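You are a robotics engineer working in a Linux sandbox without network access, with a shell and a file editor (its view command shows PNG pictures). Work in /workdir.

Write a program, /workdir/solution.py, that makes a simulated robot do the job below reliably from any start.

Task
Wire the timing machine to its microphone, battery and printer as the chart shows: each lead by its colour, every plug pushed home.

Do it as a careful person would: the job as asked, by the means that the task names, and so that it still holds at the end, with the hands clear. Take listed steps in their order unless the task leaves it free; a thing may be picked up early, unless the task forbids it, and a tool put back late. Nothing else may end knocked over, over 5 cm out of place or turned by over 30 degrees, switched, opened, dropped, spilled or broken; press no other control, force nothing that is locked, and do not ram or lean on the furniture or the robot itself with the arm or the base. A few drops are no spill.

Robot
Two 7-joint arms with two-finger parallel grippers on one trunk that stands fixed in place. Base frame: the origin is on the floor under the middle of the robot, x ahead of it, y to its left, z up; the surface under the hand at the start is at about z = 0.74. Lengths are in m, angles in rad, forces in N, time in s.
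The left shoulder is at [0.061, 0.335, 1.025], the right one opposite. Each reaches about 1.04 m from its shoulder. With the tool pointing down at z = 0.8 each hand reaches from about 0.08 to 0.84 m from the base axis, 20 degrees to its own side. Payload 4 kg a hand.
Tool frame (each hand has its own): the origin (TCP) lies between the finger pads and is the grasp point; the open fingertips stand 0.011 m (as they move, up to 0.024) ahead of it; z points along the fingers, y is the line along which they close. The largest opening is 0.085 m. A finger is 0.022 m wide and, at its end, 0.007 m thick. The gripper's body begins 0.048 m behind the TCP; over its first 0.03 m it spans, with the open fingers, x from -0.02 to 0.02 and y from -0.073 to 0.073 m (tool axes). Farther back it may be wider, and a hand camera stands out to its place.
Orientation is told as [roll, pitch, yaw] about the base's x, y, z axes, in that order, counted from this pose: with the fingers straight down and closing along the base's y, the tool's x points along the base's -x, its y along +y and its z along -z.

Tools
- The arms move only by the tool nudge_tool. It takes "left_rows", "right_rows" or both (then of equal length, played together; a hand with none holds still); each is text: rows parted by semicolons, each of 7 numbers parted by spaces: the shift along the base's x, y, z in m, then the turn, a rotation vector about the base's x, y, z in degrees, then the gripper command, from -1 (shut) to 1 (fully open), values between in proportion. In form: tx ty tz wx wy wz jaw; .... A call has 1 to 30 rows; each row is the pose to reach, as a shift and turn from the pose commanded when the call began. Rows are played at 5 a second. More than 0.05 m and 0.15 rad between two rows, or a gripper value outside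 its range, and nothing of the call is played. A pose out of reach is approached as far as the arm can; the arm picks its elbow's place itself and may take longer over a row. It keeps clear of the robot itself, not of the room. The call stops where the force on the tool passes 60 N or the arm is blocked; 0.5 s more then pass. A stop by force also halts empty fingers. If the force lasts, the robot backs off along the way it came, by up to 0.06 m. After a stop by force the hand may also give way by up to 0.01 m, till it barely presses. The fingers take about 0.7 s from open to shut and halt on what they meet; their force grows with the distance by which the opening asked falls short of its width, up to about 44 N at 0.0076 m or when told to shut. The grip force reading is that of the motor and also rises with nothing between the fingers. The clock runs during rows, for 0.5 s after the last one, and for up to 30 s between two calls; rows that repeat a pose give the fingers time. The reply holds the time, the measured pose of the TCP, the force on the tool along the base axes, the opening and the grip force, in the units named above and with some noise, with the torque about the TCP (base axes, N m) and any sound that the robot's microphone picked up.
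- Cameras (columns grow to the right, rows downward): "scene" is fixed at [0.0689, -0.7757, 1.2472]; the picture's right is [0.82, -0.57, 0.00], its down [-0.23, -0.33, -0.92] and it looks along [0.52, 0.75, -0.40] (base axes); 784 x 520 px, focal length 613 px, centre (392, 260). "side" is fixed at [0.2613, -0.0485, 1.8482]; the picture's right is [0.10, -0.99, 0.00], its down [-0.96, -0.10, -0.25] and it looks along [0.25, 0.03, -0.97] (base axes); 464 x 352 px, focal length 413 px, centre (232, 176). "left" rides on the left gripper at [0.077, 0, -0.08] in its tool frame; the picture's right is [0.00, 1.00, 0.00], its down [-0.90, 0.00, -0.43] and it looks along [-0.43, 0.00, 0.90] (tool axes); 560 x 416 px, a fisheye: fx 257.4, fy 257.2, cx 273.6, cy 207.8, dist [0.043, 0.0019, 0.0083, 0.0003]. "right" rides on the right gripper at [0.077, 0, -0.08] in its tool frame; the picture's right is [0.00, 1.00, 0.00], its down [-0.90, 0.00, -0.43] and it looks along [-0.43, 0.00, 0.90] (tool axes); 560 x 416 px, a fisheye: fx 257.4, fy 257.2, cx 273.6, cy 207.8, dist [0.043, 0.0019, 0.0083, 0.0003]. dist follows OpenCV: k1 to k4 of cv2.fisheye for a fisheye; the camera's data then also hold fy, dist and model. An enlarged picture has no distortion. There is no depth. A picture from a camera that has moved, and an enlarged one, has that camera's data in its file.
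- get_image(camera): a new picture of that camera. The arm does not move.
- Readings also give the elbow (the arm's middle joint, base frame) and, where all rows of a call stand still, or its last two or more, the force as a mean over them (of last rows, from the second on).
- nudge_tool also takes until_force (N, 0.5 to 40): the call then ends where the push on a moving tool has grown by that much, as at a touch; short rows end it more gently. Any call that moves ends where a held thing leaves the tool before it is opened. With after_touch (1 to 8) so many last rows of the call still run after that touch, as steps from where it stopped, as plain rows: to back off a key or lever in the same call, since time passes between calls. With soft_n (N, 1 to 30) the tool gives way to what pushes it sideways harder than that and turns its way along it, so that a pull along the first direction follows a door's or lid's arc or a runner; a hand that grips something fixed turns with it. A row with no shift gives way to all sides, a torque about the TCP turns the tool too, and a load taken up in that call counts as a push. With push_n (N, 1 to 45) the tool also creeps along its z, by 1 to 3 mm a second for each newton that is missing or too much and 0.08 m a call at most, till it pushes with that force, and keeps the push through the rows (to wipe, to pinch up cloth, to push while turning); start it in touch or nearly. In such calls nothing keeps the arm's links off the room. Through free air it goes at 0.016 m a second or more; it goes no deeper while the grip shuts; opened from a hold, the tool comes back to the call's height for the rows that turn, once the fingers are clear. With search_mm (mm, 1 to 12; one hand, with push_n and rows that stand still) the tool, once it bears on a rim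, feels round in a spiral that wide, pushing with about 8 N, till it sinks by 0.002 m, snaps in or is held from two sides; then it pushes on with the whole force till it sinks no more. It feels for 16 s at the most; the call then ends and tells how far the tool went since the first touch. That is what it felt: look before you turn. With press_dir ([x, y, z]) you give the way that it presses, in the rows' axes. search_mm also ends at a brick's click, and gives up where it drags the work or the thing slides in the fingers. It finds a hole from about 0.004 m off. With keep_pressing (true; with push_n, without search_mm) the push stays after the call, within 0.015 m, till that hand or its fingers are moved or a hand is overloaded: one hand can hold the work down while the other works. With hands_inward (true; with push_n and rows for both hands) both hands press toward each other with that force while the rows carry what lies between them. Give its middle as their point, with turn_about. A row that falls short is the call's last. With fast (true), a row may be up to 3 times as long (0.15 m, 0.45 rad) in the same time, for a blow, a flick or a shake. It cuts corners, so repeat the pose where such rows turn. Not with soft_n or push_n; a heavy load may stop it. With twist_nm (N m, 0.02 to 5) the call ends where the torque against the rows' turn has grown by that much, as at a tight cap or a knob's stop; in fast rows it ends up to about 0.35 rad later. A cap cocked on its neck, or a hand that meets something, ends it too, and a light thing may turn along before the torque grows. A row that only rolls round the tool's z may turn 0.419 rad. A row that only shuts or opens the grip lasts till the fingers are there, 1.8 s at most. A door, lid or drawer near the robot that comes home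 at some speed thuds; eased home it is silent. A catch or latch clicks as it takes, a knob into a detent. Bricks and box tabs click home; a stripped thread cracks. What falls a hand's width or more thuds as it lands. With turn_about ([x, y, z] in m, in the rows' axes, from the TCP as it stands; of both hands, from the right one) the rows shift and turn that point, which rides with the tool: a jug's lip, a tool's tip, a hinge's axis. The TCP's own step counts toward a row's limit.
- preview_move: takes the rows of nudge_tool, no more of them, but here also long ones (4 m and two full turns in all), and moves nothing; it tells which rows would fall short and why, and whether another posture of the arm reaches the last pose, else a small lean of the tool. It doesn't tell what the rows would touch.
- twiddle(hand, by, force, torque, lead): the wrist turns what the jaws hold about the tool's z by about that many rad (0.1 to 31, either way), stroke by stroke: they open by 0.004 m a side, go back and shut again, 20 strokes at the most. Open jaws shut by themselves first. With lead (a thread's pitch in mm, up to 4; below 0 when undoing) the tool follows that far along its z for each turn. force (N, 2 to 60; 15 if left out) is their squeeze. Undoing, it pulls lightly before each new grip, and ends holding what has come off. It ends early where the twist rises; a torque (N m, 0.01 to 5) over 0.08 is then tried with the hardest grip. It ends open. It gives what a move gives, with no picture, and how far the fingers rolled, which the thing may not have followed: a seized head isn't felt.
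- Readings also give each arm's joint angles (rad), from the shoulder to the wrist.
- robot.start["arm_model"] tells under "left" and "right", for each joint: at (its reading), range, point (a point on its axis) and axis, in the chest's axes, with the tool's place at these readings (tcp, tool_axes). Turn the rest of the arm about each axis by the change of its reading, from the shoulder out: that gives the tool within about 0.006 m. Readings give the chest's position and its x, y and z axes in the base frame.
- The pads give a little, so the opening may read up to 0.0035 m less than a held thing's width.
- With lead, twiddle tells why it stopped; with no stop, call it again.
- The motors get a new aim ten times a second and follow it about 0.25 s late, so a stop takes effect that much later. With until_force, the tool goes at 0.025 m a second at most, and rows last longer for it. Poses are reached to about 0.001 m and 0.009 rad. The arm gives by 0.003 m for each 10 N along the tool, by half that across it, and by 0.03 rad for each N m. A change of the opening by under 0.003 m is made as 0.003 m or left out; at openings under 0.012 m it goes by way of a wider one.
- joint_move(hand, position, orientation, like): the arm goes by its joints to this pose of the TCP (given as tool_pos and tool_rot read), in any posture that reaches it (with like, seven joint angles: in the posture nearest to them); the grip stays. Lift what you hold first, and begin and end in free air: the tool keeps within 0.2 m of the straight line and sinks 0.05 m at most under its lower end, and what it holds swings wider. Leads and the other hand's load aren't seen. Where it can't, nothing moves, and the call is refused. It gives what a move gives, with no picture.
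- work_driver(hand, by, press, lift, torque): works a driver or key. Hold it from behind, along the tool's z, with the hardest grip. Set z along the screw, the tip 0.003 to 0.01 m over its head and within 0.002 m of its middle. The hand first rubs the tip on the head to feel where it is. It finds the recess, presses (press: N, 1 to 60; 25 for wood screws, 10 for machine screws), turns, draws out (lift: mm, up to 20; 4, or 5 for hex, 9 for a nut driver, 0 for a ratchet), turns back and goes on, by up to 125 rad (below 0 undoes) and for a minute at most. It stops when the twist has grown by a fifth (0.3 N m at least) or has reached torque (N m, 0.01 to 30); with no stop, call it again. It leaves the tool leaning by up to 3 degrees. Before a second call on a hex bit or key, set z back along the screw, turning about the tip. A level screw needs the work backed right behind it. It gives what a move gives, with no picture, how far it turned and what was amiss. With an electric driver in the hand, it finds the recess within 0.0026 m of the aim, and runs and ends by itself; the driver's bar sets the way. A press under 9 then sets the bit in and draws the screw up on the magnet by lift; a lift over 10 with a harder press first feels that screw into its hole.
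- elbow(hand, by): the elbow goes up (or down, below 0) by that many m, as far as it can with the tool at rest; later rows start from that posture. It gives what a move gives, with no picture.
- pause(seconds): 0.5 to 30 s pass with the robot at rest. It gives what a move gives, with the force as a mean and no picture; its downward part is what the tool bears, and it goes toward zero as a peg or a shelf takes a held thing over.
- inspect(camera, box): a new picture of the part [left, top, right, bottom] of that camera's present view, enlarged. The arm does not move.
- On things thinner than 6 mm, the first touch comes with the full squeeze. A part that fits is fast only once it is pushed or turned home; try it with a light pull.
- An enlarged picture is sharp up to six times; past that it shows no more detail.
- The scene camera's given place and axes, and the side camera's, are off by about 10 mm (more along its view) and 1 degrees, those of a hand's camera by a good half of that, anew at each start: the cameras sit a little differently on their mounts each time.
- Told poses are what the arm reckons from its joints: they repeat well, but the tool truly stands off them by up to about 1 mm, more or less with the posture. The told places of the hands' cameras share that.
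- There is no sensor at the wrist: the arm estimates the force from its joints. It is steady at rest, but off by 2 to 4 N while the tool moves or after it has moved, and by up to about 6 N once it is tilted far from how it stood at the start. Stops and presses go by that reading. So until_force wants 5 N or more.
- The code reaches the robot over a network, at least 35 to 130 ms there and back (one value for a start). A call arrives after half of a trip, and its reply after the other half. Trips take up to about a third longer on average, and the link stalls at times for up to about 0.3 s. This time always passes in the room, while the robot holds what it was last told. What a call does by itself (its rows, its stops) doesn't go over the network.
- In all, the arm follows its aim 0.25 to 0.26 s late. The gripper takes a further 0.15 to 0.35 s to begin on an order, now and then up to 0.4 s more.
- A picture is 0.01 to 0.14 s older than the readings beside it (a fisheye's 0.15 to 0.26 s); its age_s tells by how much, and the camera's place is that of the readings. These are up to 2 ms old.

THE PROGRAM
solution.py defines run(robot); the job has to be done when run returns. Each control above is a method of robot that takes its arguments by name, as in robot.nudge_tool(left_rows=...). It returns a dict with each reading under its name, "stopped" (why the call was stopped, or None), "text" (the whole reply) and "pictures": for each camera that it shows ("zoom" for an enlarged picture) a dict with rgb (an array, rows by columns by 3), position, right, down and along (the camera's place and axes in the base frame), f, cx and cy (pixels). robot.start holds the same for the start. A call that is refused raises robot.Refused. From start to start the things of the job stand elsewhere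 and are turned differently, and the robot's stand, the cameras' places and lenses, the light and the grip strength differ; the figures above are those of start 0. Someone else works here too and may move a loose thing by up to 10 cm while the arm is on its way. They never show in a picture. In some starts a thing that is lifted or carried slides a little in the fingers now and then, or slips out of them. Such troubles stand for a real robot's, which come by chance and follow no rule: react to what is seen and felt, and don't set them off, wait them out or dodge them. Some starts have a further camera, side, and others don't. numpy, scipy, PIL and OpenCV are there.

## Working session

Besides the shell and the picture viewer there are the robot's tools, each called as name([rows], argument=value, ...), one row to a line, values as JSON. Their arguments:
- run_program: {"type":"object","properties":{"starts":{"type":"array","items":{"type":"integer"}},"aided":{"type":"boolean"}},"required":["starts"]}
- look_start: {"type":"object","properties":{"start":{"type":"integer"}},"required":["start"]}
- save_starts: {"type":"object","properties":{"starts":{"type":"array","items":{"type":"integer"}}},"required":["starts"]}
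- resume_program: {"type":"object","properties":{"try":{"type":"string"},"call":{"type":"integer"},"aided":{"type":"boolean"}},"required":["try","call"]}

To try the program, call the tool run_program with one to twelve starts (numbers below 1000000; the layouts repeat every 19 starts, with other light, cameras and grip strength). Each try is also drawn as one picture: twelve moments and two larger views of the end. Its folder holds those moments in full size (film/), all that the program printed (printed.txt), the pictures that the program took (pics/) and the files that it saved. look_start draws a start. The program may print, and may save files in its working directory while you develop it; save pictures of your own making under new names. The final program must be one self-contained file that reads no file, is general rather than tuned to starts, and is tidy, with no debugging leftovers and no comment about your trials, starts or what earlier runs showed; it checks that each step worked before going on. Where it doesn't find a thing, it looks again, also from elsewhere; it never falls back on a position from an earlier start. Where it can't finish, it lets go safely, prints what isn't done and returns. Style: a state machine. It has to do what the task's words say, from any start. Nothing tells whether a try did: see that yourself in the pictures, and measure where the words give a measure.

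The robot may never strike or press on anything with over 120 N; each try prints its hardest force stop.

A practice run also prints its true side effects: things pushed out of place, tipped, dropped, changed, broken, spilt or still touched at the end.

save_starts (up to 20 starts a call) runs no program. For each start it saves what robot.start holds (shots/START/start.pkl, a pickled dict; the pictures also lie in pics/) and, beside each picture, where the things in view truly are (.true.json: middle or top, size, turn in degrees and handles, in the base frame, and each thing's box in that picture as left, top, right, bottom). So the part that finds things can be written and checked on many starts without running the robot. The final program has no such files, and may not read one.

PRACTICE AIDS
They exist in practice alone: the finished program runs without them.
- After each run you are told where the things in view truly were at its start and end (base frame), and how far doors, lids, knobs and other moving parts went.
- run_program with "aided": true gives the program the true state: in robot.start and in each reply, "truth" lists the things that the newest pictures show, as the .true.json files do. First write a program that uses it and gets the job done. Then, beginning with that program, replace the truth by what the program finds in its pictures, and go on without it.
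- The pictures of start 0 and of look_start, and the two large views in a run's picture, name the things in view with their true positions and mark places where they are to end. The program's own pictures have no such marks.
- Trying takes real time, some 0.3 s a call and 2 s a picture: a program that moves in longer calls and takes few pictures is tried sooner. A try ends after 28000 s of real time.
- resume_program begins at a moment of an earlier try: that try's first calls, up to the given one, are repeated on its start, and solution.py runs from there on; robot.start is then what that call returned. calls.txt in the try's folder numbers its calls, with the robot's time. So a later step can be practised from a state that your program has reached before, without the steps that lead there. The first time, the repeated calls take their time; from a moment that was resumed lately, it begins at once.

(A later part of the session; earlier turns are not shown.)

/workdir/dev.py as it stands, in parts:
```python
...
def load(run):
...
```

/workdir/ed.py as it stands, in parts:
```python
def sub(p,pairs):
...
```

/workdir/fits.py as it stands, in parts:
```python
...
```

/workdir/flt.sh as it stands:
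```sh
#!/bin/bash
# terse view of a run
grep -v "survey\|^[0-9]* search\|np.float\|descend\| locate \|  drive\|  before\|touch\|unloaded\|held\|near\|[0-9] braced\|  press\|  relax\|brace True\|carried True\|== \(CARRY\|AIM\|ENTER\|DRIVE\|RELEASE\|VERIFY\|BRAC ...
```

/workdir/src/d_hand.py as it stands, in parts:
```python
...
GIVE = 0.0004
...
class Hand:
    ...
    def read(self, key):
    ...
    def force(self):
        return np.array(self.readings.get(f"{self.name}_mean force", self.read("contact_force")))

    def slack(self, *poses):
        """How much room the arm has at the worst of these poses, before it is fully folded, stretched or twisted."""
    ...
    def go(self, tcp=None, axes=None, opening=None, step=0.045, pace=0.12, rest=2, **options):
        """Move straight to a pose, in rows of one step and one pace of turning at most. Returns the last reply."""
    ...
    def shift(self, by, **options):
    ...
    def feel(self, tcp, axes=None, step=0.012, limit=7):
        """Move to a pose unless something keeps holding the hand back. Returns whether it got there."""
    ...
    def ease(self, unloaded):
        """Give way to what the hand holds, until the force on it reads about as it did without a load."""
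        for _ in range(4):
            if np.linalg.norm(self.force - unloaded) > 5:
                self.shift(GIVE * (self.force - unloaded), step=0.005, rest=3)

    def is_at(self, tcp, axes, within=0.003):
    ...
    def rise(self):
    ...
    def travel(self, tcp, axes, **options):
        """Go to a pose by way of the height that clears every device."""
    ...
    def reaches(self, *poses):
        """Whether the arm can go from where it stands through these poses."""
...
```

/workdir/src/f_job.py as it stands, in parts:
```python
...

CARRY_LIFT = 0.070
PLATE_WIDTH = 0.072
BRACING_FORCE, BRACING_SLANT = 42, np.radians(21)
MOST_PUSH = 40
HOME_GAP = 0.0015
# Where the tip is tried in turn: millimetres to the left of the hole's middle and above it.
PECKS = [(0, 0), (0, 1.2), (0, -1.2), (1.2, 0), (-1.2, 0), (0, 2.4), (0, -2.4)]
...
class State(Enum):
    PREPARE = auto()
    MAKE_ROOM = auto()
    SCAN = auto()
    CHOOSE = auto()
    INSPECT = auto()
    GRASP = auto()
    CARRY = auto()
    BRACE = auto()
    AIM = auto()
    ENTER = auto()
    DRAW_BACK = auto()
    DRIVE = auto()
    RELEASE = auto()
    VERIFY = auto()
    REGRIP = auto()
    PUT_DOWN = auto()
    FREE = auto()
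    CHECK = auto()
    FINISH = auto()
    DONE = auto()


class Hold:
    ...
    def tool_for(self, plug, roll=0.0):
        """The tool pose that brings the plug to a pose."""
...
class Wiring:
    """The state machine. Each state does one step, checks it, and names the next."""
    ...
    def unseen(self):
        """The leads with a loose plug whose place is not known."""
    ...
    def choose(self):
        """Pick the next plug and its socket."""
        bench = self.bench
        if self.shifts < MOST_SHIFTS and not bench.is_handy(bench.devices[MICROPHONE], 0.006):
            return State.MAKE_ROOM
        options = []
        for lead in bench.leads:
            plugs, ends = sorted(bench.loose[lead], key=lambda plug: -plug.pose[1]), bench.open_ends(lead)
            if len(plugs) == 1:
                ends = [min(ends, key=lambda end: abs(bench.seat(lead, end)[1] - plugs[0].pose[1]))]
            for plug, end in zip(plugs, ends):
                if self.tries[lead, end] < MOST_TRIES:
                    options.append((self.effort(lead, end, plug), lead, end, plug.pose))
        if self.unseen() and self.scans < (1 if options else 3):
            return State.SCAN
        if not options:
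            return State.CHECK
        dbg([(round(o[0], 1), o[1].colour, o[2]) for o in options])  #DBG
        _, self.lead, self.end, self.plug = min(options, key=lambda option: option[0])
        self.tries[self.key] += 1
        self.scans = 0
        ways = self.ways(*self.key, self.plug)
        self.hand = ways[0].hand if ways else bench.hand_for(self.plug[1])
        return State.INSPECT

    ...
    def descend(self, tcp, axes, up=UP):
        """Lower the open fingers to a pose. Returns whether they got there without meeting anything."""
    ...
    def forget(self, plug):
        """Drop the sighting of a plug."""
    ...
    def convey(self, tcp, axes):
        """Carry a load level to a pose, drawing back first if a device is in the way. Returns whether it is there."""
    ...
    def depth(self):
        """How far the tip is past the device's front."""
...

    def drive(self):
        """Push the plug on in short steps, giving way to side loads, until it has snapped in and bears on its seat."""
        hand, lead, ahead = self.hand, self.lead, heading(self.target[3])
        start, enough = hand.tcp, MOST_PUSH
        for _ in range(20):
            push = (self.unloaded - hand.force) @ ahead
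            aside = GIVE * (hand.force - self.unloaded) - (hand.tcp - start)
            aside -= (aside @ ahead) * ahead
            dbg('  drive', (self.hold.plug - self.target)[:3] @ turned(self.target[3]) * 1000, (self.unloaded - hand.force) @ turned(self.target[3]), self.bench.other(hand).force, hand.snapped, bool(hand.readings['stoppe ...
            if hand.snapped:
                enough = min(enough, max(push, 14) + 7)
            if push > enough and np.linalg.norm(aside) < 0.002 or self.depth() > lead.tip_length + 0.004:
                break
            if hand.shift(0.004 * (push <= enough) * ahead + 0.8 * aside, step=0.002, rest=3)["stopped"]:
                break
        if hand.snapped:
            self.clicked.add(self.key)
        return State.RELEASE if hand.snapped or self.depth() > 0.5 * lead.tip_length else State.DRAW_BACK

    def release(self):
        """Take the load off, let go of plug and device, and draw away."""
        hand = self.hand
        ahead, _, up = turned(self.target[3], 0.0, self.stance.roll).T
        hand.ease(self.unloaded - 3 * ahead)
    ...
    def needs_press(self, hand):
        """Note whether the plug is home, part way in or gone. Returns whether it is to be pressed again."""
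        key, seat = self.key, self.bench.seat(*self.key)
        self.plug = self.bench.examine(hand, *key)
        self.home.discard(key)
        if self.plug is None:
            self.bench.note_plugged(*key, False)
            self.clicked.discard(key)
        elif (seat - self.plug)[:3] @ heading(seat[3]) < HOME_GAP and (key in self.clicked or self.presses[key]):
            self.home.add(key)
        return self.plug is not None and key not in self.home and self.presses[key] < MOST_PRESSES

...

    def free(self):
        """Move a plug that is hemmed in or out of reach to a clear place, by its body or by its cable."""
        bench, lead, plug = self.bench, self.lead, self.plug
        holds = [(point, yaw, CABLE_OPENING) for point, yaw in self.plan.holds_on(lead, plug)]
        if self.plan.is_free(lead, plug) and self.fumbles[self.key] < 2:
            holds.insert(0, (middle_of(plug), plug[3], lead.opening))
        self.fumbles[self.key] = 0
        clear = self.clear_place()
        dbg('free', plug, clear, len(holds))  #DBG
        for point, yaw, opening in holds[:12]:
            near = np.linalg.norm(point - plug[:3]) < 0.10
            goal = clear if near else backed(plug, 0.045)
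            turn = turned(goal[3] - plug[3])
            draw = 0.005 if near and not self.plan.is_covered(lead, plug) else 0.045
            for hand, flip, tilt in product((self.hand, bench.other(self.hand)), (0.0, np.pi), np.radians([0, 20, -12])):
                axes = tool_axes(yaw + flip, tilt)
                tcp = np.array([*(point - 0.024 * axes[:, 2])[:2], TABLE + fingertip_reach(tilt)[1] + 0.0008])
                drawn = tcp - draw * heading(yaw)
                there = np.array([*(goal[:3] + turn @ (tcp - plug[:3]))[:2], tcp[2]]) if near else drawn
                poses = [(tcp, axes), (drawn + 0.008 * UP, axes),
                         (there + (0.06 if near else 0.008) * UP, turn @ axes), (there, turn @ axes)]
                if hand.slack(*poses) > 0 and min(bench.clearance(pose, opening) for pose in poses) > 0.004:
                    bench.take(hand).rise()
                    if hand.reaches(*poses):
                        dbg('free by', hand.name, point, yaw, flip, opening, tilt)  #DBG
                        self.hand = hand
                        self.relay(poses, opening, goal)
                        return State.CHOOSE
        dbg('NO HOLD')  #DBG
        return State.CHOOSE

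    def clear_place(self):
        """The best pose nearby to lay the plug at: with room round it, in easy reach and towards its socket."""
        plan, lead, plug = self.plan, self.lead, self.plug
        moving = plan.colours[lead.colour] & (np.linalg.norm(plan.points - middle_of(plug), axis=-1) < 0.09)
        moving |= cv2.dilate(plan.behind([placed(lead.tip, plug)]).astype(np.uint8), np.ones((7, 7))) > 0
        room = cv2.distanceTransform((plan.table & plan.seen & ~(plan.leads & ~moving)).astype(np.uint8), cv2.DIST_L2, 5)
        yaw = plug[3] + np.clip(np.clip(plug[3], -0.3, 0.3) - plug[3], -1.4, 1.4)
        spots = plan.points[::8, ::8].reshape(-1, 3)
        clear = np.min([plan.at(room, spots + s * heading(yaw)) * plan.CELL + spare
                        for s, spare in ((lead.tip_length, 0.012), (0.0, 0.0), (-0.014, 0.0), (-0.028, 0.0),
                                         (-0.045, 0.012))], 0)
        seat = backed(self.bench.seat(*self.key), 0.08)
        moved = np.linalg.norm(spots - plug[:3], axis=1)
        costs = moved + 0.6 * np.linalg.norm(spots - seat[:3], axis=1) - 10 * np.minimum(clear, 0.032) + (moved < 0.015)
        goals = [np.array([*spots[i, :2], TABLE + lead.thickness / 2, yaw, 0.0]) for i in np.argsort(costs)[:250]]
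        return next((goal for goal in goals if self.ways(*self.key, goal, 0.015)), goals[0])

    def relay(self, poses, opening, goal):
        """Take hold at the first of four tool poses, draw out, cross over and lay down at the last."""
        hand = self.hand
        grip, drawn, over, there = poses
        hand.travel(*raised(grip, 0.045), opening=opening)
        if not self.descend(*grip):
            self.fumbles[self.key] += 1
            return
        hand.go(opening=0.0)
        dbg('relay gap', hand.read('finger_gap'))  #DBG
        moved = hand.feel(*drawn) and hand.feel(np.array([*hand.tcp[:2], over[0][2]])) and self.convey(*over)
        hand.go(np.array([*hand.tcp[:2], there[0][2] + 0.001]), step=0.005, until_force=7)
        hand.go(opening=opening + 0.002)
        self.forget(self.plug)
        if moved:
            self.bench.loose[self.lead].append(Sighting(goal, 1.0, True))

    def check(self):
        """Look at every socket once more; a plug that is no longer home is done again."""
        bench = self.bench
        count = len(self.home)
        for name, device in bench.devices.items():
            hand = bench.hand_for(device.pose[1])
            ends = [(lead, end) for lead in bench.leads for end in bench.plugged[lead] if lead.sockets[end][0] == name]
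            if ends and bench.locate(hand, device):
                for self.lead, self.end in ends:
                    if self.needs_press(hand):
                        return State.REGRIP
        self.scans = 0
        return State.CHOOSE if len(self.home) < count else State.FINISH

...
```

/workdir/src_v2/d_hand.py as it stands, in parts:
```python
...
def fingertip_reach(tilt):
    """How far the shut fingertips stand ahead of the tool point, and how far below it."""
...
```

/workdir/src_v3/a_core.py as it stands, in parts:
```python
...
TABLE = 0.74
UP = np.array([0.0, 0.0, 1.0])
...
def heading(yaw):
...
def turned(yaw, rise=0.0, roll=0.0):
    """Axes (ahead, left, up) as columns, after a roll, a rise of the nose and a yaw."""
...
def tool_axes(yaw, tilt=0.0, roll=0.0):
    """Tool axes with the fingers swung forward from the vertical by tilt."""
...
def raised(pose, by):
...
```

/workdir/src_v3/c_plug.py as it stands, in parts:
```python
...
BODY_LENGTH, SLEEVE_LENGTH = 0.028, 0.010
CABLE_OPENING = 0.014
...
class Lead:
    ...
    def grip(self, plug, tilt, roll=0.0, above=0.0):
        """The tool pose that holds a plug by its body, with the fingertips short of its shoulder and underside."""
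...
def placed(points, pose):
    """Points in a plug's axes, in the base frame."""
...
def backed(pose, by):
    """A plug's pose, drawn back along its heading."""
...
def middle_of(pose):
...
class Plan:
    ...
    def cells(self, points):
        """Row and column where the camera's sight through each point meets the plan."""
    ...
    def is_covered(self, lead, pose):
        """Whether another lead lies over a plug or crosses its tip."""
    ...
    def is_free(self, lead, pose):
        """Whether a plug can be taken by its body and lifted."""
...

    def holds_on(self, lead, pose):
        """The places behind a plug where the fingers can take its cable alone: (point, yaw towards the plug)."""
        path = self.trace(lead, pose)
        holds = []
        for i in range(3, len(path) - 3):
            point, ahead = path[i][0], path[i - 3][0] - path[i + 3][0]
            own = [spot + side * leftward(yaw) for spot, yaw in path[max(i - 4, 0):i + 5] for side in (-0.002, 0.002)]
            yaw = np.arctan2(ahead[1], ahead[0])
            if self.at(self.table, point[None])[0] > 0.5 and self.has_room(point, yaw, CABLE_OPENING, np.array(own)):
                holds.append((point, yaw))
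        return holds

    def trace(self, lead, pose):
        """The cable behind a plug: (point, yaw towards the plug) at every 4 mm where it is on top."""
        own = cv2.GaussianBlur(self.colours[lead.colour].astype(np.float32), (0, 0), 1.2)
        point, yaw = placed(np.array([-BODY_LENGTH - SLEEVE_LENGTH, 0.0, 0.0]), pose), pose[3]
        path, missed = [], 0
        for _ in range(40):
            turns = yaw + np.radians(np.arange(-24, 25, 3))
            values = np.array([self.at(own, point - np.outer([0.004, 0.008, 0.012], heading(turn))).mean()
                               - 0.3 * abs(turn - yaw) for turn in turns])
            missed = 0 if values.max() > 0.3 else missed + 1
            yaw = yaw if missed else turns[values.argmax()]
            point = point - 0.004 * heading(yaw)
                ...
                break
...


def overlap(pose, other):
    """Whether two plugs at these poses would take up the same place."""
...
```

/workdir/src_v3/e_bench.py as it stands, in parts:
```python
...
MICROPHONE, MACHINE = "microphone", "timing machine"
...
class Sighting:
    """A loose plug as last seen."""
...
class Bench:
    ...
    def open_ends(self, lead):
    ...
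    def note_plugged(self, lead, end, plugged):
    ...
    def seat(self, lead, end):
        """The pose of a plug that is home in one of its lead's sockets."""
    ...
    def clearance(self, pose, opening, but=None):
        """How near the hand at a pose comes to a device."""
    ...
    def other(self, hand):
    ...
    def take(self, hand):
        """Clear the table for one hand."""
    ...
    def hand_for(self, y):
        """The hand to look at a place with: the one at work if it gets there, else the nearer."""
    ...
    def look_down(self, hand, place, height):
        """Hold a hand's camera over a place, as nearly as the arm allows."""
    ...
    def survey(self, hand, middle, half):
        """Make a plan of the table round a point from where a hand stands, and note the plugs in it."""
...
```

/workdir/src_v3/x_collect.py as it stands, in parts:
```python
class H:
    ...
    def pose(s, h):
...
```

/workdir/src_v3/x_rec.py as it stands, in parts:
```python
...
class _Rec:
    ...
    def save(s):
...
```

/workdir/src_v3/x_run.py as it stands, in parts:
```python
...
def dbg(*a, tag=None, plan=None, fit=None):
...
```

```bash
cd /workdir && ls *.py *.sh; cat mk.sh ed.py; ls -t r*.py x*.py 2>/dev/null | head -3; ls runs | tail -12
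```

```text
ba0.py
ba1.py
ba2.py
base0.py
dev.py
ed.py
exp1.py
exp2.py
exp3.py
fits.py
flt.sh
layouts.py
lg.py
mk.sh
plans.py
sheet.py
show.py
snaps.py
solution.py
t1.py
t10.py
t11.py
t12.py
t13.py
t14.py
t15.py
t16.py
t17.py
t18.py
t19.py
t2.py
t20.py
t21.py
t22.py
t23.py
t24.py
t25.py
t26.py
t27.py
t28.py
t29.py
t3.py
t30.py
t31.py
t32.py
t33.py
t4.py
t5.py
t6.py
t7.py
t8.py
t9.py
viz.py
x1.py
#!/bin/sh
cd /workdir; cat src/[a-f]_*.py src/x_rec.py src/x_run.py "$@" > solution.py; python -c "import solution"
def sub(p,pairs):
    p='/workdir/src/'+p; s=open(p).read()
    for a,b in pairs:
        if isinstance(a,tuple):
            assert s.count(a[0])==1,(p,a,s.count(a[0])); i=s.index(a[0]); j=s.index(a[1],i+1) if a[1] else len(s); s=s[:i]+b+s[j:]
        else:
            assert s.count(a)==1,(p,a,s.count(a)); s=s.replace(a,b)
    open(p,'w').write(s)
x1.py
011_start17
011_start3
011_start9
012_start0
013_start0
014_start0
014_start17
014_start9
015_start9
016_start12
016_start3
016_start9
```

```bash
cd /workdir && cat > e40.py <<'E'
from ed import sub
sub('d_hand.py',[
('''        return np.array(self.readings.get(f"{self.name}_mean force", self.read("contact_force")))
''','''        steady = f"{self.name}_mean force" in self.readings and not self.readings["stopped"]
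        return self.read("mean force" if steady else "contact_force")
'''),
('''        for _ in range(4):
            if np.linalg.norm(self.force - unloaded) > 5:
                self.shift(GIVE * (self.force - unloaded), step=0.005, rest=3)
''','''        axes = self.axes
        for _ in range(4):
            if np.linalg.norm(self.force - unloaded) > 5:
                self.go(self.tcp + GIVE * (self.force - unloaded), axes, step=0.005, rest=3)
'''),
])
sub('c_plug.py',[
(('    def holds_on(self','            point, ahead = path'),'''    def holds_on(self, lead, pose, skip=0.012):
        """The places behind a plug where the fingers can take its cable alone: (point, yaw towards the plug)."""
        path = self.trace(lead, pose)
        holds = []
        for i in range(round(skip / 0.004), len(path) - 3):
'''),
('''        point, yaw = placed(np.array([-BODY_LENGTH - SLEEVE_LENGTH, 0.0, 0.0]), pose), pose[3]
        path, missed = [], 0
        for _ in range(40):
''','''        cell = self.cells(placed(np.array([-BODY_LENGTH - SLEEVE_LENGTH, 0.0, 0.0]), pose))
        point, yaw = np.append(self.origin + self.CELL * cell, self.LEVEL), pose[3]
        path, missed = [], 0
        for _ in range(100):
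'''),
])
sub('f_job.py',[
('''MOST_PUSH = 40
HOME_GAP = 0.0015
''','''MOST_PUSH, MOST_STRAIN, WIGGLE = 40, 0.029, 0.02
HOME_GAP = 0.0008
'''),
('''    FREE = auto()
''','''    FREE = auto()
    TUG = auto()
'''),
('''        if not options:
            return State.CHECK
''','''        if not options:
            hidden = [lead for lead in self.unseen() if bench.plugged[lead] or bench.loose[lead]]
            if not hidden:
                return State.CHECK
            self.lead, self.plug, self.scans = hidden[0], None, 1
            self.end = min(bench.open_ends(self.lead), key=lambda end: self.tries[self.lead, end])
            self.tries[self.key] += 3
            return State.TUG
'''),
(('    def drive(self):','        if hand.snapped:\n            self.clicked'),'''    def drive(self):
        """Push the plug on in short steps, straight and without side load, until it has snapped in and bears on its seat."""
        hand, lead, frame = self.hand, self.lead, turned(self.target[3])
        start, ahead, straight = hand.tcp, frame[:, 0], self.hold.tool_for(self.target, self.stance.roll)[1]
        enough, sent, stalls, stiff = MOST_PUSH, 0.0, 0, False
        for step in range(26):
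            push = (self.unloaded - hand.force) @ ahead
            aside = GIVE * (hand.force - self.unloaded) - (hand.tcp - start)
            dbg('  drive', (self.hold.plug - self.target)[:3] @ turned(self.target[3]) * 1000, (self.unloaded - hand.force) @ turned(self.target[3]), Rotation.from_matrix(hand.axes @ straight.T).as_rotvec() @ frame * 1000, hand.snapped, bool(hand.readings['stopped']))  #DBG
            if hand.snapped:
                enough = min(enough, max(push, 14) + 7)
            else:
                stiff |= push > 20
            strained = push > enough or sent - (hand.tcp - start) @ ahead > MOST_STRAIN
            stalls = stalls + 1 if strained else 0
            if stalls > (4 if stiff else 1) or self.depth() > lead.tip_length + 0.004:
                break
            advance = 0.0 if strained else 0.004
            sent += advance
            wiggle = Rotation.from_rotvec(WIGGLE * stiff * frame @ np.roll(heading(step * np.pi / 2), 1)).as_matrix()
            if hand.go(hand.tcp + aside + (advance - aside @ ahead) * ahead, wiggle @ straight, step=0.002, rest=3)["stopped"]:
                break
'''),
('''        elif (seat - self.plug)[:3] @ heading(seat[3]) < HOME_GAP and (key in self.clicked or self.presses[key]):
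            self.home.add(key)
''','''        elif key in self.clicked or self.presses[key]:
            if (seat - self.plug)[:3] @ heading(seat[3]) < HOME_GAP * (2 if self.presses[key] else 1):
                self.home.add(key)
'''),
(('    def free(self):','    def clear_place'),'''    def free(self):
        """Move a plug that is hemmed in or out of reach to a clear place, by its body or by its cable."""
        lead, plug = self.lead, self.plug
        holds = [(point, yaw, CABLE_OPENING) for point, yaw in self.plan.holds_on(lead, plug)[:20]
                 if np.linalg.norm(point - plug[:3]) < 0.10]
        if self.plan.is_free(lead, plug) and self.fumbles[self.key] < 2:
            holds.insert(0, (middle_of(plug), plug[3], lead.opening))
        self.fumbles[self.key] = 0
        goal = self.clear_place()
        dbg('free', plug, goal, len(holds))  #DBG
        for point, yaw, opening in holds:
            if self.relay(point, yaw, opening, 0.045 if self.plan.is_covered(lead, plug) else 0.005, goal):
                return State.CHOOSE
        return State.TUG

    def tug(self):
        """Follow the cable from either end to where it can be taken, and draw a hidden or trapped plug out by it."""
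        bench, lead = self.bench, self.lead
        trapped = [] if self.plug is None else [self.plug]
        others = [bench.seat(lead, end) for end in bench.plugged[lead]]
        others += [plug.pose for plug in bench.loose[lead] if not any(overlap(plug.pose, own) for own in trapped)]
        middle = np.mean(2 * trapped + others, 0)[:3] - [0.15, 0.0, 0.0]
        self.hand = bench.hand_for(middle[1])
        bench.look_down(self.hand, middle - [0.03, 0.0, 0.0], 0.33)
        plan = bench.survey(self.hand, middle, 0.22)
        holds = [hold for plug in trapped for hold in plan.holds_on(lead, plug)]
        holds += [(point, yaw + np.pi) for plug in others for point, yaw in plan.holds_on(lead, plug, 0.14)[::-1]]
        dbg('tug', len(holds))  #DBG
        any(self.relay(point, yaw, CABLE_OPENING, TUG_LENGTH) for point, yaw in holds[1::3])
        return State.CHOOSE

'''),
(('    def relay(self','    def check(self'),'''    def relay_route(self, point, yaw, opening, draw, goal):
        """A hand and its poses for taking hold at a point, drawing back, crossing over to a goal and laying down."""
        bench = self.bench
        for hand, flip, tilt in product((self.hand, bench.other(self.hand)), (0.0, np.pi), np.radians([0, 20, -12])):
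            axes = tool_axes(yaw + flip, tilt)
            tcp = np.array([*(point - 0.024 * axes[:, 2])[:2], TABLE + fingertip_reach(tilt)[1] + 0.0008])
            poses = [(tcp, axes), (tcp - draw * heading(yaw) + 0.008 * UP, axes)]
            if goal is not None:
                turn = turned(goal[3] - self.plug[3])
                there = np.array([*(goal[:3] + turn @ (tcp - self.plug[:3]))[:2], tcp[2]]), turn @ axes
                poses += [raised(there, 0.06), there]
            if hand.slack(*poses) > 0 and min(bench.clearance(pose, opening) for pose in poses) > 0.004:
                bench.take(hand).rise()
                if hand.reaches(*poses):
                    dbg('free by', hand.name, point, yaw, flip, opening, tilt)  #DBG
                    self.hand = hand
                    return poses
        return []

    def relay(self, point, yaw, opening, draw, goal=None):
        """Take the lead at a point and move its plug: back along the cable, then to a goal. Returns whether it was tried."""
        poses = self.relay_route(point, yaw, opening, draw, goal)
        if not poses:
            return False
        hand, (grip, drawn, *onward) = self.hand, poses
        hand.travel(*raised(grip, 0.045), opening=opening)
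        if not self.descend(*grip):
            self.fumbles[self.key] += 1
            return True
        hand.go(opening=0.0)
        dbg('relay gap', hand.read('finger_gap'))  #DBG
        moved = hand.feel(*drawn)
        if moved and onward:
            moved = hand.feel(np.array([*hand.tcp[:2], onward[0][0][2]])) and self.convey(*onward[0])
        hand.go(np.array([*hand.tcp[:2], grip[0][2] + 0.001]), step=0.005, until_force=7)
        hand.go(opening=opening + 0.002)
        if self.plug is not None:
            self.forget(self.plug)
            if moved:
                self.bench.loose[self.lead].append(Sighting(goal if onward else backed(self.plug, draw), 1.0, True))
        return True

'''),
('''CARRY_LIFT = 0.070
''','''CARRY_LIFT, TUG_LENGTH = 0.070, 0.08
'''),
])
E
python3 e40.py && python3 - <<'E'
import re
p='/workdir/src/f_job.py'; s=open(p).read()
s=s.replace('''        any(self.relay(point, yaw, CABLE_OPENING, TUG_LENGTH) for point, yaw in holds[1::3])
''','''        for point, yaw in holds[1::3]:
            if self.relay(point, yaw, CABLE_OPENING, TUG_LENGTH):
                break
''')
open(p,'w').write(s)
E
cat > r1.py <<'E'

def run(robot):
    global _R
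    _R = robot = _Rec(robot); del _OUT[:], _FITS[:]
    N = _pickle.load(open('/workdir/runs/016_start12/notes.pkl', 'rb')) if False else _NOTES
    robot.start['pictures'] = {n: dict(_LENS[n], rgb=np.zeros((416, 560, 3), np.uint8)) for n in ('left', 'right')}
    w = Wiring(robot); b = w.bench
    for h in b.hands: h.mount, h.lift, h.mat_tint = np.array(N['mount'][h.name]), N['lift'][h.name], np.array(N['tint'][h.name], np.float32)
    for n, d in b.devices.items(): d.pose = np.array(N['dev'][n])
    w.microphone_home = b.devices[MICROPHONE].pose
    state = _setup(w, b, {l.colour: l for l in b.leads})
    try:
        while state is not State.DONE and not _until(w, state):
            dbg('==', state.name, w.lead and w.lead.colour, w.end, w.hand and w.hand.name, tag=state.name + ' ' + (w.lead.colour if w.lead else ''))
            state = getattr(w, state.name.lower())()
    except Exception:
        _OUT.append(_tb.format_exc()); print(_tb.format_exc()[-600:])
    finally:
        robot.save(); open('dbg.txt', 'w').write('\n'.join(_OUT) + '\n')
        _pickle.dump(dict(mount={h.name: h.mount for h in b.hands}, lift={h.name: h.lift for h in b.hands}, tint={h.name: h.mat_tint for h in b.hands}, dev={n: d.pose for n, d in b.devices.items()}, fits=_FITS), open('notes.pkl', 'wb'))
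E
cat > mkres.py <<'E'
"""mkres.py run setup.py : debug build that resumes with the notes of a run"""
import sys,pickle,subprocess,numpy as np
run=sys.argv[1]; N=pickle.load(open(run+'/notes.pkl','rb')); st=pickle.load(open(run+'/log.pkl','rb'))[0][2]
tl=lambda d:{k:np.asarray(v).tolist() for k,v in d.items()}
lens={n:{k:np.asarray(v).tolist() for k,v in st['pictures'][n].items() if k!='rgb'} for n in('left','right')}
open('/tmp/res.py','w').write('\n_NOTES=%r\n_LENS=%r\n'%({k:tl(N[k]) for k in('mount','lift','tint','dev')},lens)+open('r1.py').read()+open(sys.argv[2]).read())
subprocess.run(['./mk.sh','/tmp/res.py'])
E
cat > s1.py <<'E'

def _setup(w, b, L):
    w.lead, w.end = L['blue'], 0
    w.plug = np.array(_PLUG); b.loose[w.lead] = [Sighting(w.plug, 1.0, True)]; w.hand = b.hands[1]; b.hands[0].parked = True
    return State.INSPECT
def _until(w, state): return state is State.CHOOSE
E
awk '$1>=86 && $1<=96' runs/016_start12/dbg.txt | cut -c1-330
```

```text
86 survey right [ 0.414 -0.097] [('yellow', [0.466, 0.286, -0.314], 0.9, True), ('yellow', [0.492, 0.367, -0.314], 0.89, True), ('blue', [0.488, 0.177, -0.314], 0.87, True), ('blue', [0.459, 0.097, -0.314], 0.83, np.False_), ('red', [0.529, 0.068, -0.419], 0.96, True), ('red', [0.499, -0.01, -0.419], 0.94, True), ('white', [0.39
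88 survey right [ 0.404 -0.225] [('yellow', [0.466, 0.286, -0.314], 0.9, True), ('yellow', [0.492, 0.367, -0.314], 0.89, True), ('blue', [0.488, 0.177, -0.314], 0.87, True), ('blue', [0.459, 0.097, -0.314], 0.83, np.False_), ('red', [0.529, 0.068, -0.419], 0.96, True), ('red', [0.499, -0.01, -0.419], 0.94, True), ('white', [0.42
88 == CHOOSE None None None
88 [(np.float64(6.3), 'yellow', 0), (np.float64(2.0), 'yellow', 1), (np.float64(0.0), 'blue', 0), (np.float64(11.8), 'blue', 1), (np.float64(1.5), 'red', 0), (np.float64(2.0), 'red', 1), (np.float64(11.5), 'white', 0), (np.float64(2.0), 'white', 1), (np.float64(0.5), 'green', 0), (np.float64(5.9), 'green', 1)]
88 == INSPECT blue 0 right
90 locate microphone 5 [ 0.61   0.288 -0.004 -0.   ] [ 0.641  0.01   2.304 -0.001] 0.9582 0.2428
92 survey right [0.485 0.181] [('yellow', [0.466, 0.286, -0.314], 0.9, True), ('yellow', [0.492, 0.367, -0.314], 0.89, True), ('blue', [0.488, 0.177, -0.314], 0.89, True), ('blue', [0.458, 0.094, -0.419], 0.85, np.False_), ('red', [0.531, 0.068, -0.419], 0.97, True), ('red', [0.499, -0.01, -0.419], 0.94, True), ('white', [0.428,
93 overhead [ 0.487  0.176  0.746 -0.344  0.   ] 1.0000 True
94 stance right [34.  0.] 12
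94 == GRASP blue 0 right
```

```bash
cd /workdir && python3 - <<'E'
from ed import sub
sub('f_job.py',[('''        enough, sent, stalls, stiff = MOST_PUSH, 0.0, 0, False
''','''        enough, stalls, stiff = MOST_PUSH, 0, False
        sent = 2 * GIVE * (self.unloaded - hand.force) @ ahead
'''),('40, 0.029, 0.02','40, 0.028, 0.02')])
E
sed -i 's/_PLUG/[0.488, 0.177, 0.7465, -0.314, 0.0]/' s1.py && python3 mkres.py runs/016_start12 s1.py
```

```text
(no output)
```

resume_program(try="016_start12", call=88)

```text
start 12: the program ran to its end; ended at 203 s after 54 calls; force stops 0; side effects: none; picture: runs/017_start12/film.png
truly, at the start (base frame, m): yellow lead middle [0.372, 0.36, 0.743]; yellow plug middle [0.488, 0.367, 0.746], turned -108.0 degrees; yellow plug middle [0.462, 0.287, 0.746], turned -108.0 degrees; blue lead middle [0.361, 0.176, 0.743]; blue plug middle [0.475, 0.18, 0.746], turned -110.0 degrees; blue plug middle [0.447, 0.101, 0.746], turned -110.0 degrees; red lead middle [0.407, 0.079, 0.744]; red plug middle [0.515, 0.075, 0.746], turned -112.0 degrees; red plug middle [0.484, -0.003, 0.746], turned -112.0 degrees; white lead middle [0.302, 0.005, 0.742]; white plug middle [0.414, 0.003, 0.745], turned -113.0 degrees; white plug middle [0.381, -0.074, 0.745], turned -113.0 degrees; green lead middle [0.333, -0.243, 0.743]; green plug middle [0.445, -0.231, 0.746], turned -106.0 degrees; green plug middle [0.422, -0.311, 0.746], turned -106.0 degrees; timing machine middle [0.632, 0.102, 0.811], turned -87.0 degrees
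truly, at the end (base frame, m): yellow lead middle [0.372, 0.36, 0.743]; yellow plug middle [0.488, 0.367, 0.746], turned -108.0 degrees; yellow plug middle [0.462, 0.287, 0.746], turned -108.0 degrees; blue lead middle [0.445, 0.227, 0.753]; blue plug middle [0.597, 0.262, 0.78], turned -90.0 degrees; blue plug middle [0.447, 0.096, 0.746], turned -135.0 degrees; red lead middle [0.41, 0.084, 0.745]; red plug middle [0.516, 0.075, 0.746], turned -115.0 degrees; red plug middle [0.484, -0.003, 0.746], turned -112.0 degrees; white lead middle [0.302, 0.005, 0.742]; white plug middle [0.414, 0.003, 0.745], turned -113.0 degrees; white plug middle [0.381, -0.074, 0.745], turned -113.0 degrees; green lead middle [0.333, -0.243, 0.743]; green plug middle [0.445, -0.231, 0.746], turned -106.0 degrees; green plug middle [0.422, -0.311, 0.746], turned -106.0 degrees; microphone stand middle [0.666, 0.288, 0.797], turned -90.0 degrees
```

```bash
cd /workdir; grep -v survey runs/017_start12/dbg.txt | cut -c1-150 | tail -32
cat > s2.py <<'E'

def _setup(w, b, L):
    for l in b.leads:
        for e in (0, 1):
            if (l.colour, e) != ('red', 0): b.note_plugged(l, e, True); w.home.add((l, e)); w.clicked.add((l, e))
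    w.lead, w.end = L['red'], 0
    b.loose[w.lead] = [Sighting(np.array([0.559, 0.134, 0.746, 0.15, 0.0]), 1.0, True)]; b.hands[0].parked = True
    return State.CHOOSE
def _until(w, state): return state is State.CHECK
E
python3 mkres.py runs/016_start12 s2.py
```

```text
10 near [ 1.312  0.078 -0.165] [0.057 0.457] 1.0000
13 descend [ 0.292 -0.598 -0.115] [ 1.68 -0.78  1.22]
15 held 0.015 [ 0.375  0.237 -0.669] [0.005 0.054] 0.9865
15 == CARRY blue 0 right
18 carried True 0.015 [0.488 0.198 0.134] [1.08 0.18 1.78]
18 == BRACE blue 0 right
22 touch [ 0.237  0.84  -1.367]
24   press left [ 9.3  2.3 38.8] [-0.8 -0.1  0.1]
24 brace True [0.024 0.057 0.114] [ 0.139  0.003 -0.99 ] [-0.686 -0.721 -0.098]
24 braced
24 == AIM blue 0 right
25 socket [0.035 0.457 0.167] 0.9401
25 held 0.015 [ 0.32   0.264 -0.579] [0.022 0.657] 0.9865
25 == ENTER blue 0 right
28   before [-3.516 -0.206 -0.584] [-0.016 -0.226]
29 entry (0, 0) [ 4.373  0.189 -0.214] [5.558 3.439 0.7  ] False
29 == DRIVE blue 0 right
29   drive [-8.627  0.189 -0.214] [5.558 3.439 0.7  ] [-2.509  8.945 -0.826] False False
30   drive [-7.009  0.265 -0.353] [ 8.39   3.059 -0.28 ] [ 0.004 -1.055 -0.189] False False
31   drive [-4.252 -0.108 -0.305] [ 8.984  1.731 -0.72 ] [1.675 0.946 2.91 ] False False
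32   drive [-3.762  0.181 -0.336] [13.457  3.896 -0.98 ] [-0.005  5.945  3.811] False False
33   drive [-3.662  0.136 -0.336] [17.115  4.389 -1.62 ] [-2.522  5.939  4.17 ] False False
34   drive [ 1.805 -0.048 -0.557] [16.137  0.955  0.14 ] [3.349 2.945 3.005] True False
35   drive [ 1.748 -0.075 -0.607] [20.62   3.041 -0.3  ] [-5.848  0.931  1.967] True False
36   drive [ 1.804 -0.01  -0.659] [25.904  4.599 -0.86 ] [-4.184  2.935  3.069] True False
37   drive [ 1.805 -0.103 -0.656] [24.843  2.215 -0.52 ] [5.861 2.94  2.65 ] True False
37 == RELEASE blue 0 right
41 unloaded [ 5.245 -1.592  1.37 ]
43   relax left [-1.3  0.1  4.7] [ 1.  -0.1 -0.2]
48 == VERIFY blue 0 right
53 locate microphone 4 [ 0.61   0.288  0.003 -0.   ] [ 0.096 -0.399  6.194 -0.015] 0.9308 0.2608
54 examine blue 0 [0.105 0.27  0.055] [-0.007 -0.008] 0.8846
```

resume_program(try="016_start12", call=621)

```text
start 12: the program ran to its end; ended at 1234 s after 123 calls; force stops 0; side effects: none; picture: runs/018_start12/film.png
truly, at the start (base frame, m): yellow lead middle [0.372, 0.36, 0.743]; yellow plug middle [0.488, 0.367, 0.746], turned -108.0 degrees; yellow plug middle [0.462, 0.287, 0.746], turned -108.0 degrees; blue lead middle [0.361, 0.176, 0.743]; blue plug middle [0.475, 0.18, 0.746], turned -110.0 degrees; blue plug middle [0.447, 0.101, 0.746], turned -110.0 degrees; red lead middle [0.407, 0.079, 0.744]; red plug middle [0.515, 0.075, 0.746], turned -112.0 degrees; red plug middle [0.484, -0.003, 0.746], turned -112.0 degrees; white lead middle [0.302, 0.005, 0.742]; white plug middle [0.414, 0.003, 0.745], turned -113.0 degrees; white plug middle [0.381, -0.074, 0.745], turned -113.0 degrees; green lead middle [0.333, -0.243, 0.743]; green plug middle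 [0.445, -0.231, 0.746], turned -106.0 degrees; green plug middle [0.422, -0.311, 0.746], turned -106.0 degrees; timing machine middle [0.632, 0.102, 0.811], turned -87.0 degrees
truly, at the end (base frame, m): yellow lead middle [0.496, 0.247, 0.763]; yellow plug middle [0.606, 0.314, 0.78], turned -90.0 degrees; yellow plug middle [0.591, 0.175, 0.78], turned -88.0 degrees; blue lead middle [0.49, 0.193, 0.76]; blue plug middle [0.596, 0.262, 0.78], turned -89.0 degrees; blue plug middle [0.585, 0.125, 0.78], turned -88.0 degrees; red lead middle [0.472, 0.007, 0.76]; red plug middle [0.585, 0.074, 0.78], turned -87.0 degrees; red plug middle [0.55, -0.071, 0.78], turned -89.0 degrees; white lead middle [0.454, -0.102, 0.757]; white plug middle [0.554, 0.006, 0.745], turned -61.0 degrees; white plug middle [0.541, -0.198, 0.78], turned -93.0 degrees; green lead middle [0.445, -0.181, 0.76]; green plug middle [0.551, -0.123, 0.78], turned -89.0 degrees; green plug middle [0.539, -0.25, 0.779], turned -93.0 degrees; timing machine middle [0.653, 0.102, 0.811], turned -88.0 degrees
```

```bash
cd /workdir; ./flt.sh runs/018_start12 0
```

```text
0 [(-3.0, 'red', 0)]
0 == INSPECT red 0 right
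2 not followed timing machine None
2 NOT LOCATED timing machine
4 not followed timing machine None
4 NOT LOCATED timing machine
6 not followed timing machine None
6 NOT LOCATED timing machine
27 overhead [ 0.559  0.145  0.745  0.363 -0.   ] 0.9315 False
27 == FREE red 0 right
27 free [ 0.559  0.145  0.745  0.363 -0.   ] [0.539 0.084 0.746 0.3   0.   ] 0
27 == TUG red 0 right
31 tug 95
32 free by left [0.458 0.108 0.745] 0.7031 0.0000 0.0140 0.0000
38 relay gap 0.003
41 [(0.5, 'red', 0)]
41 == INSPECT red 0 right
49 overhead [ 0.466  0.141  0.746  1.037 -0.   ] 0.9918 False
49 == FREE red 0 right
49 free [ 0.466  0.141  0.746  1.037 -0.   ] [0.473 0.088 0.746 0.3   0.   ] 12
50 free by right [0.436 0.096 0.745] 0.7580 0.0000 0.0140 0.0000
56 relay gap 0.003
61 [(3.0, 'red', 0)]
61 == INSPECT red 0 right
67 overhead [0.47  0.104 0.745 0.648 0.   ] 1.0000 True
68 stance right [20.  0.] 12
87 socket [-0.074  0.33  -0.109] 0.9887
91 entry (0, 0) [ 2.955 -0.316  0.552] [ 8.453  2.835 -3.17 ] False
123 examine red 0 [ 0.584 -0.137  0.001] [ 0.012 -0.   ] 1.0000
```

```bash
cd /workdir && python3 fits.py runs/018_start12 2 4 6 26 31 123; grep "locate\|search\|follow" runs/018_start12/dbg.txt | cut -c1-140
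```

```text
2 not followed timing machine None
4 not followed timing machine None
6 not followed timing machine None
10 search 0.1200 timing machine 0.0000 None
12 search 0.3000 timing machine 0.0000 None
16 search -0.2000 timing machine 0.0000 None
20 search 0.1000 timing machine 0.9500 [0.596 0.1   0.029 0.   ]
24 locate timing machine 5 [0.598 0.1   0.031 0.   ] [1.314 0.471 2.296 0.029] 0.9592 0.1613
46 locate timing machine 5 [0.597 0.1   0.033 0.   ] [-0.295  0.14   1.902  0.022] 0.9633 0.1306
64 locate timing machine 5 [0.598 0.1   0.031 0.   ] [ 0.305 -0.112 -1.296  0.031] 0.9588 0.1997
122 locate timing machine 4 [0.598 0.1   0.035 0.   ] [ 0.254 -0.12   3.173  0.018] 0.9453 0.2450
```

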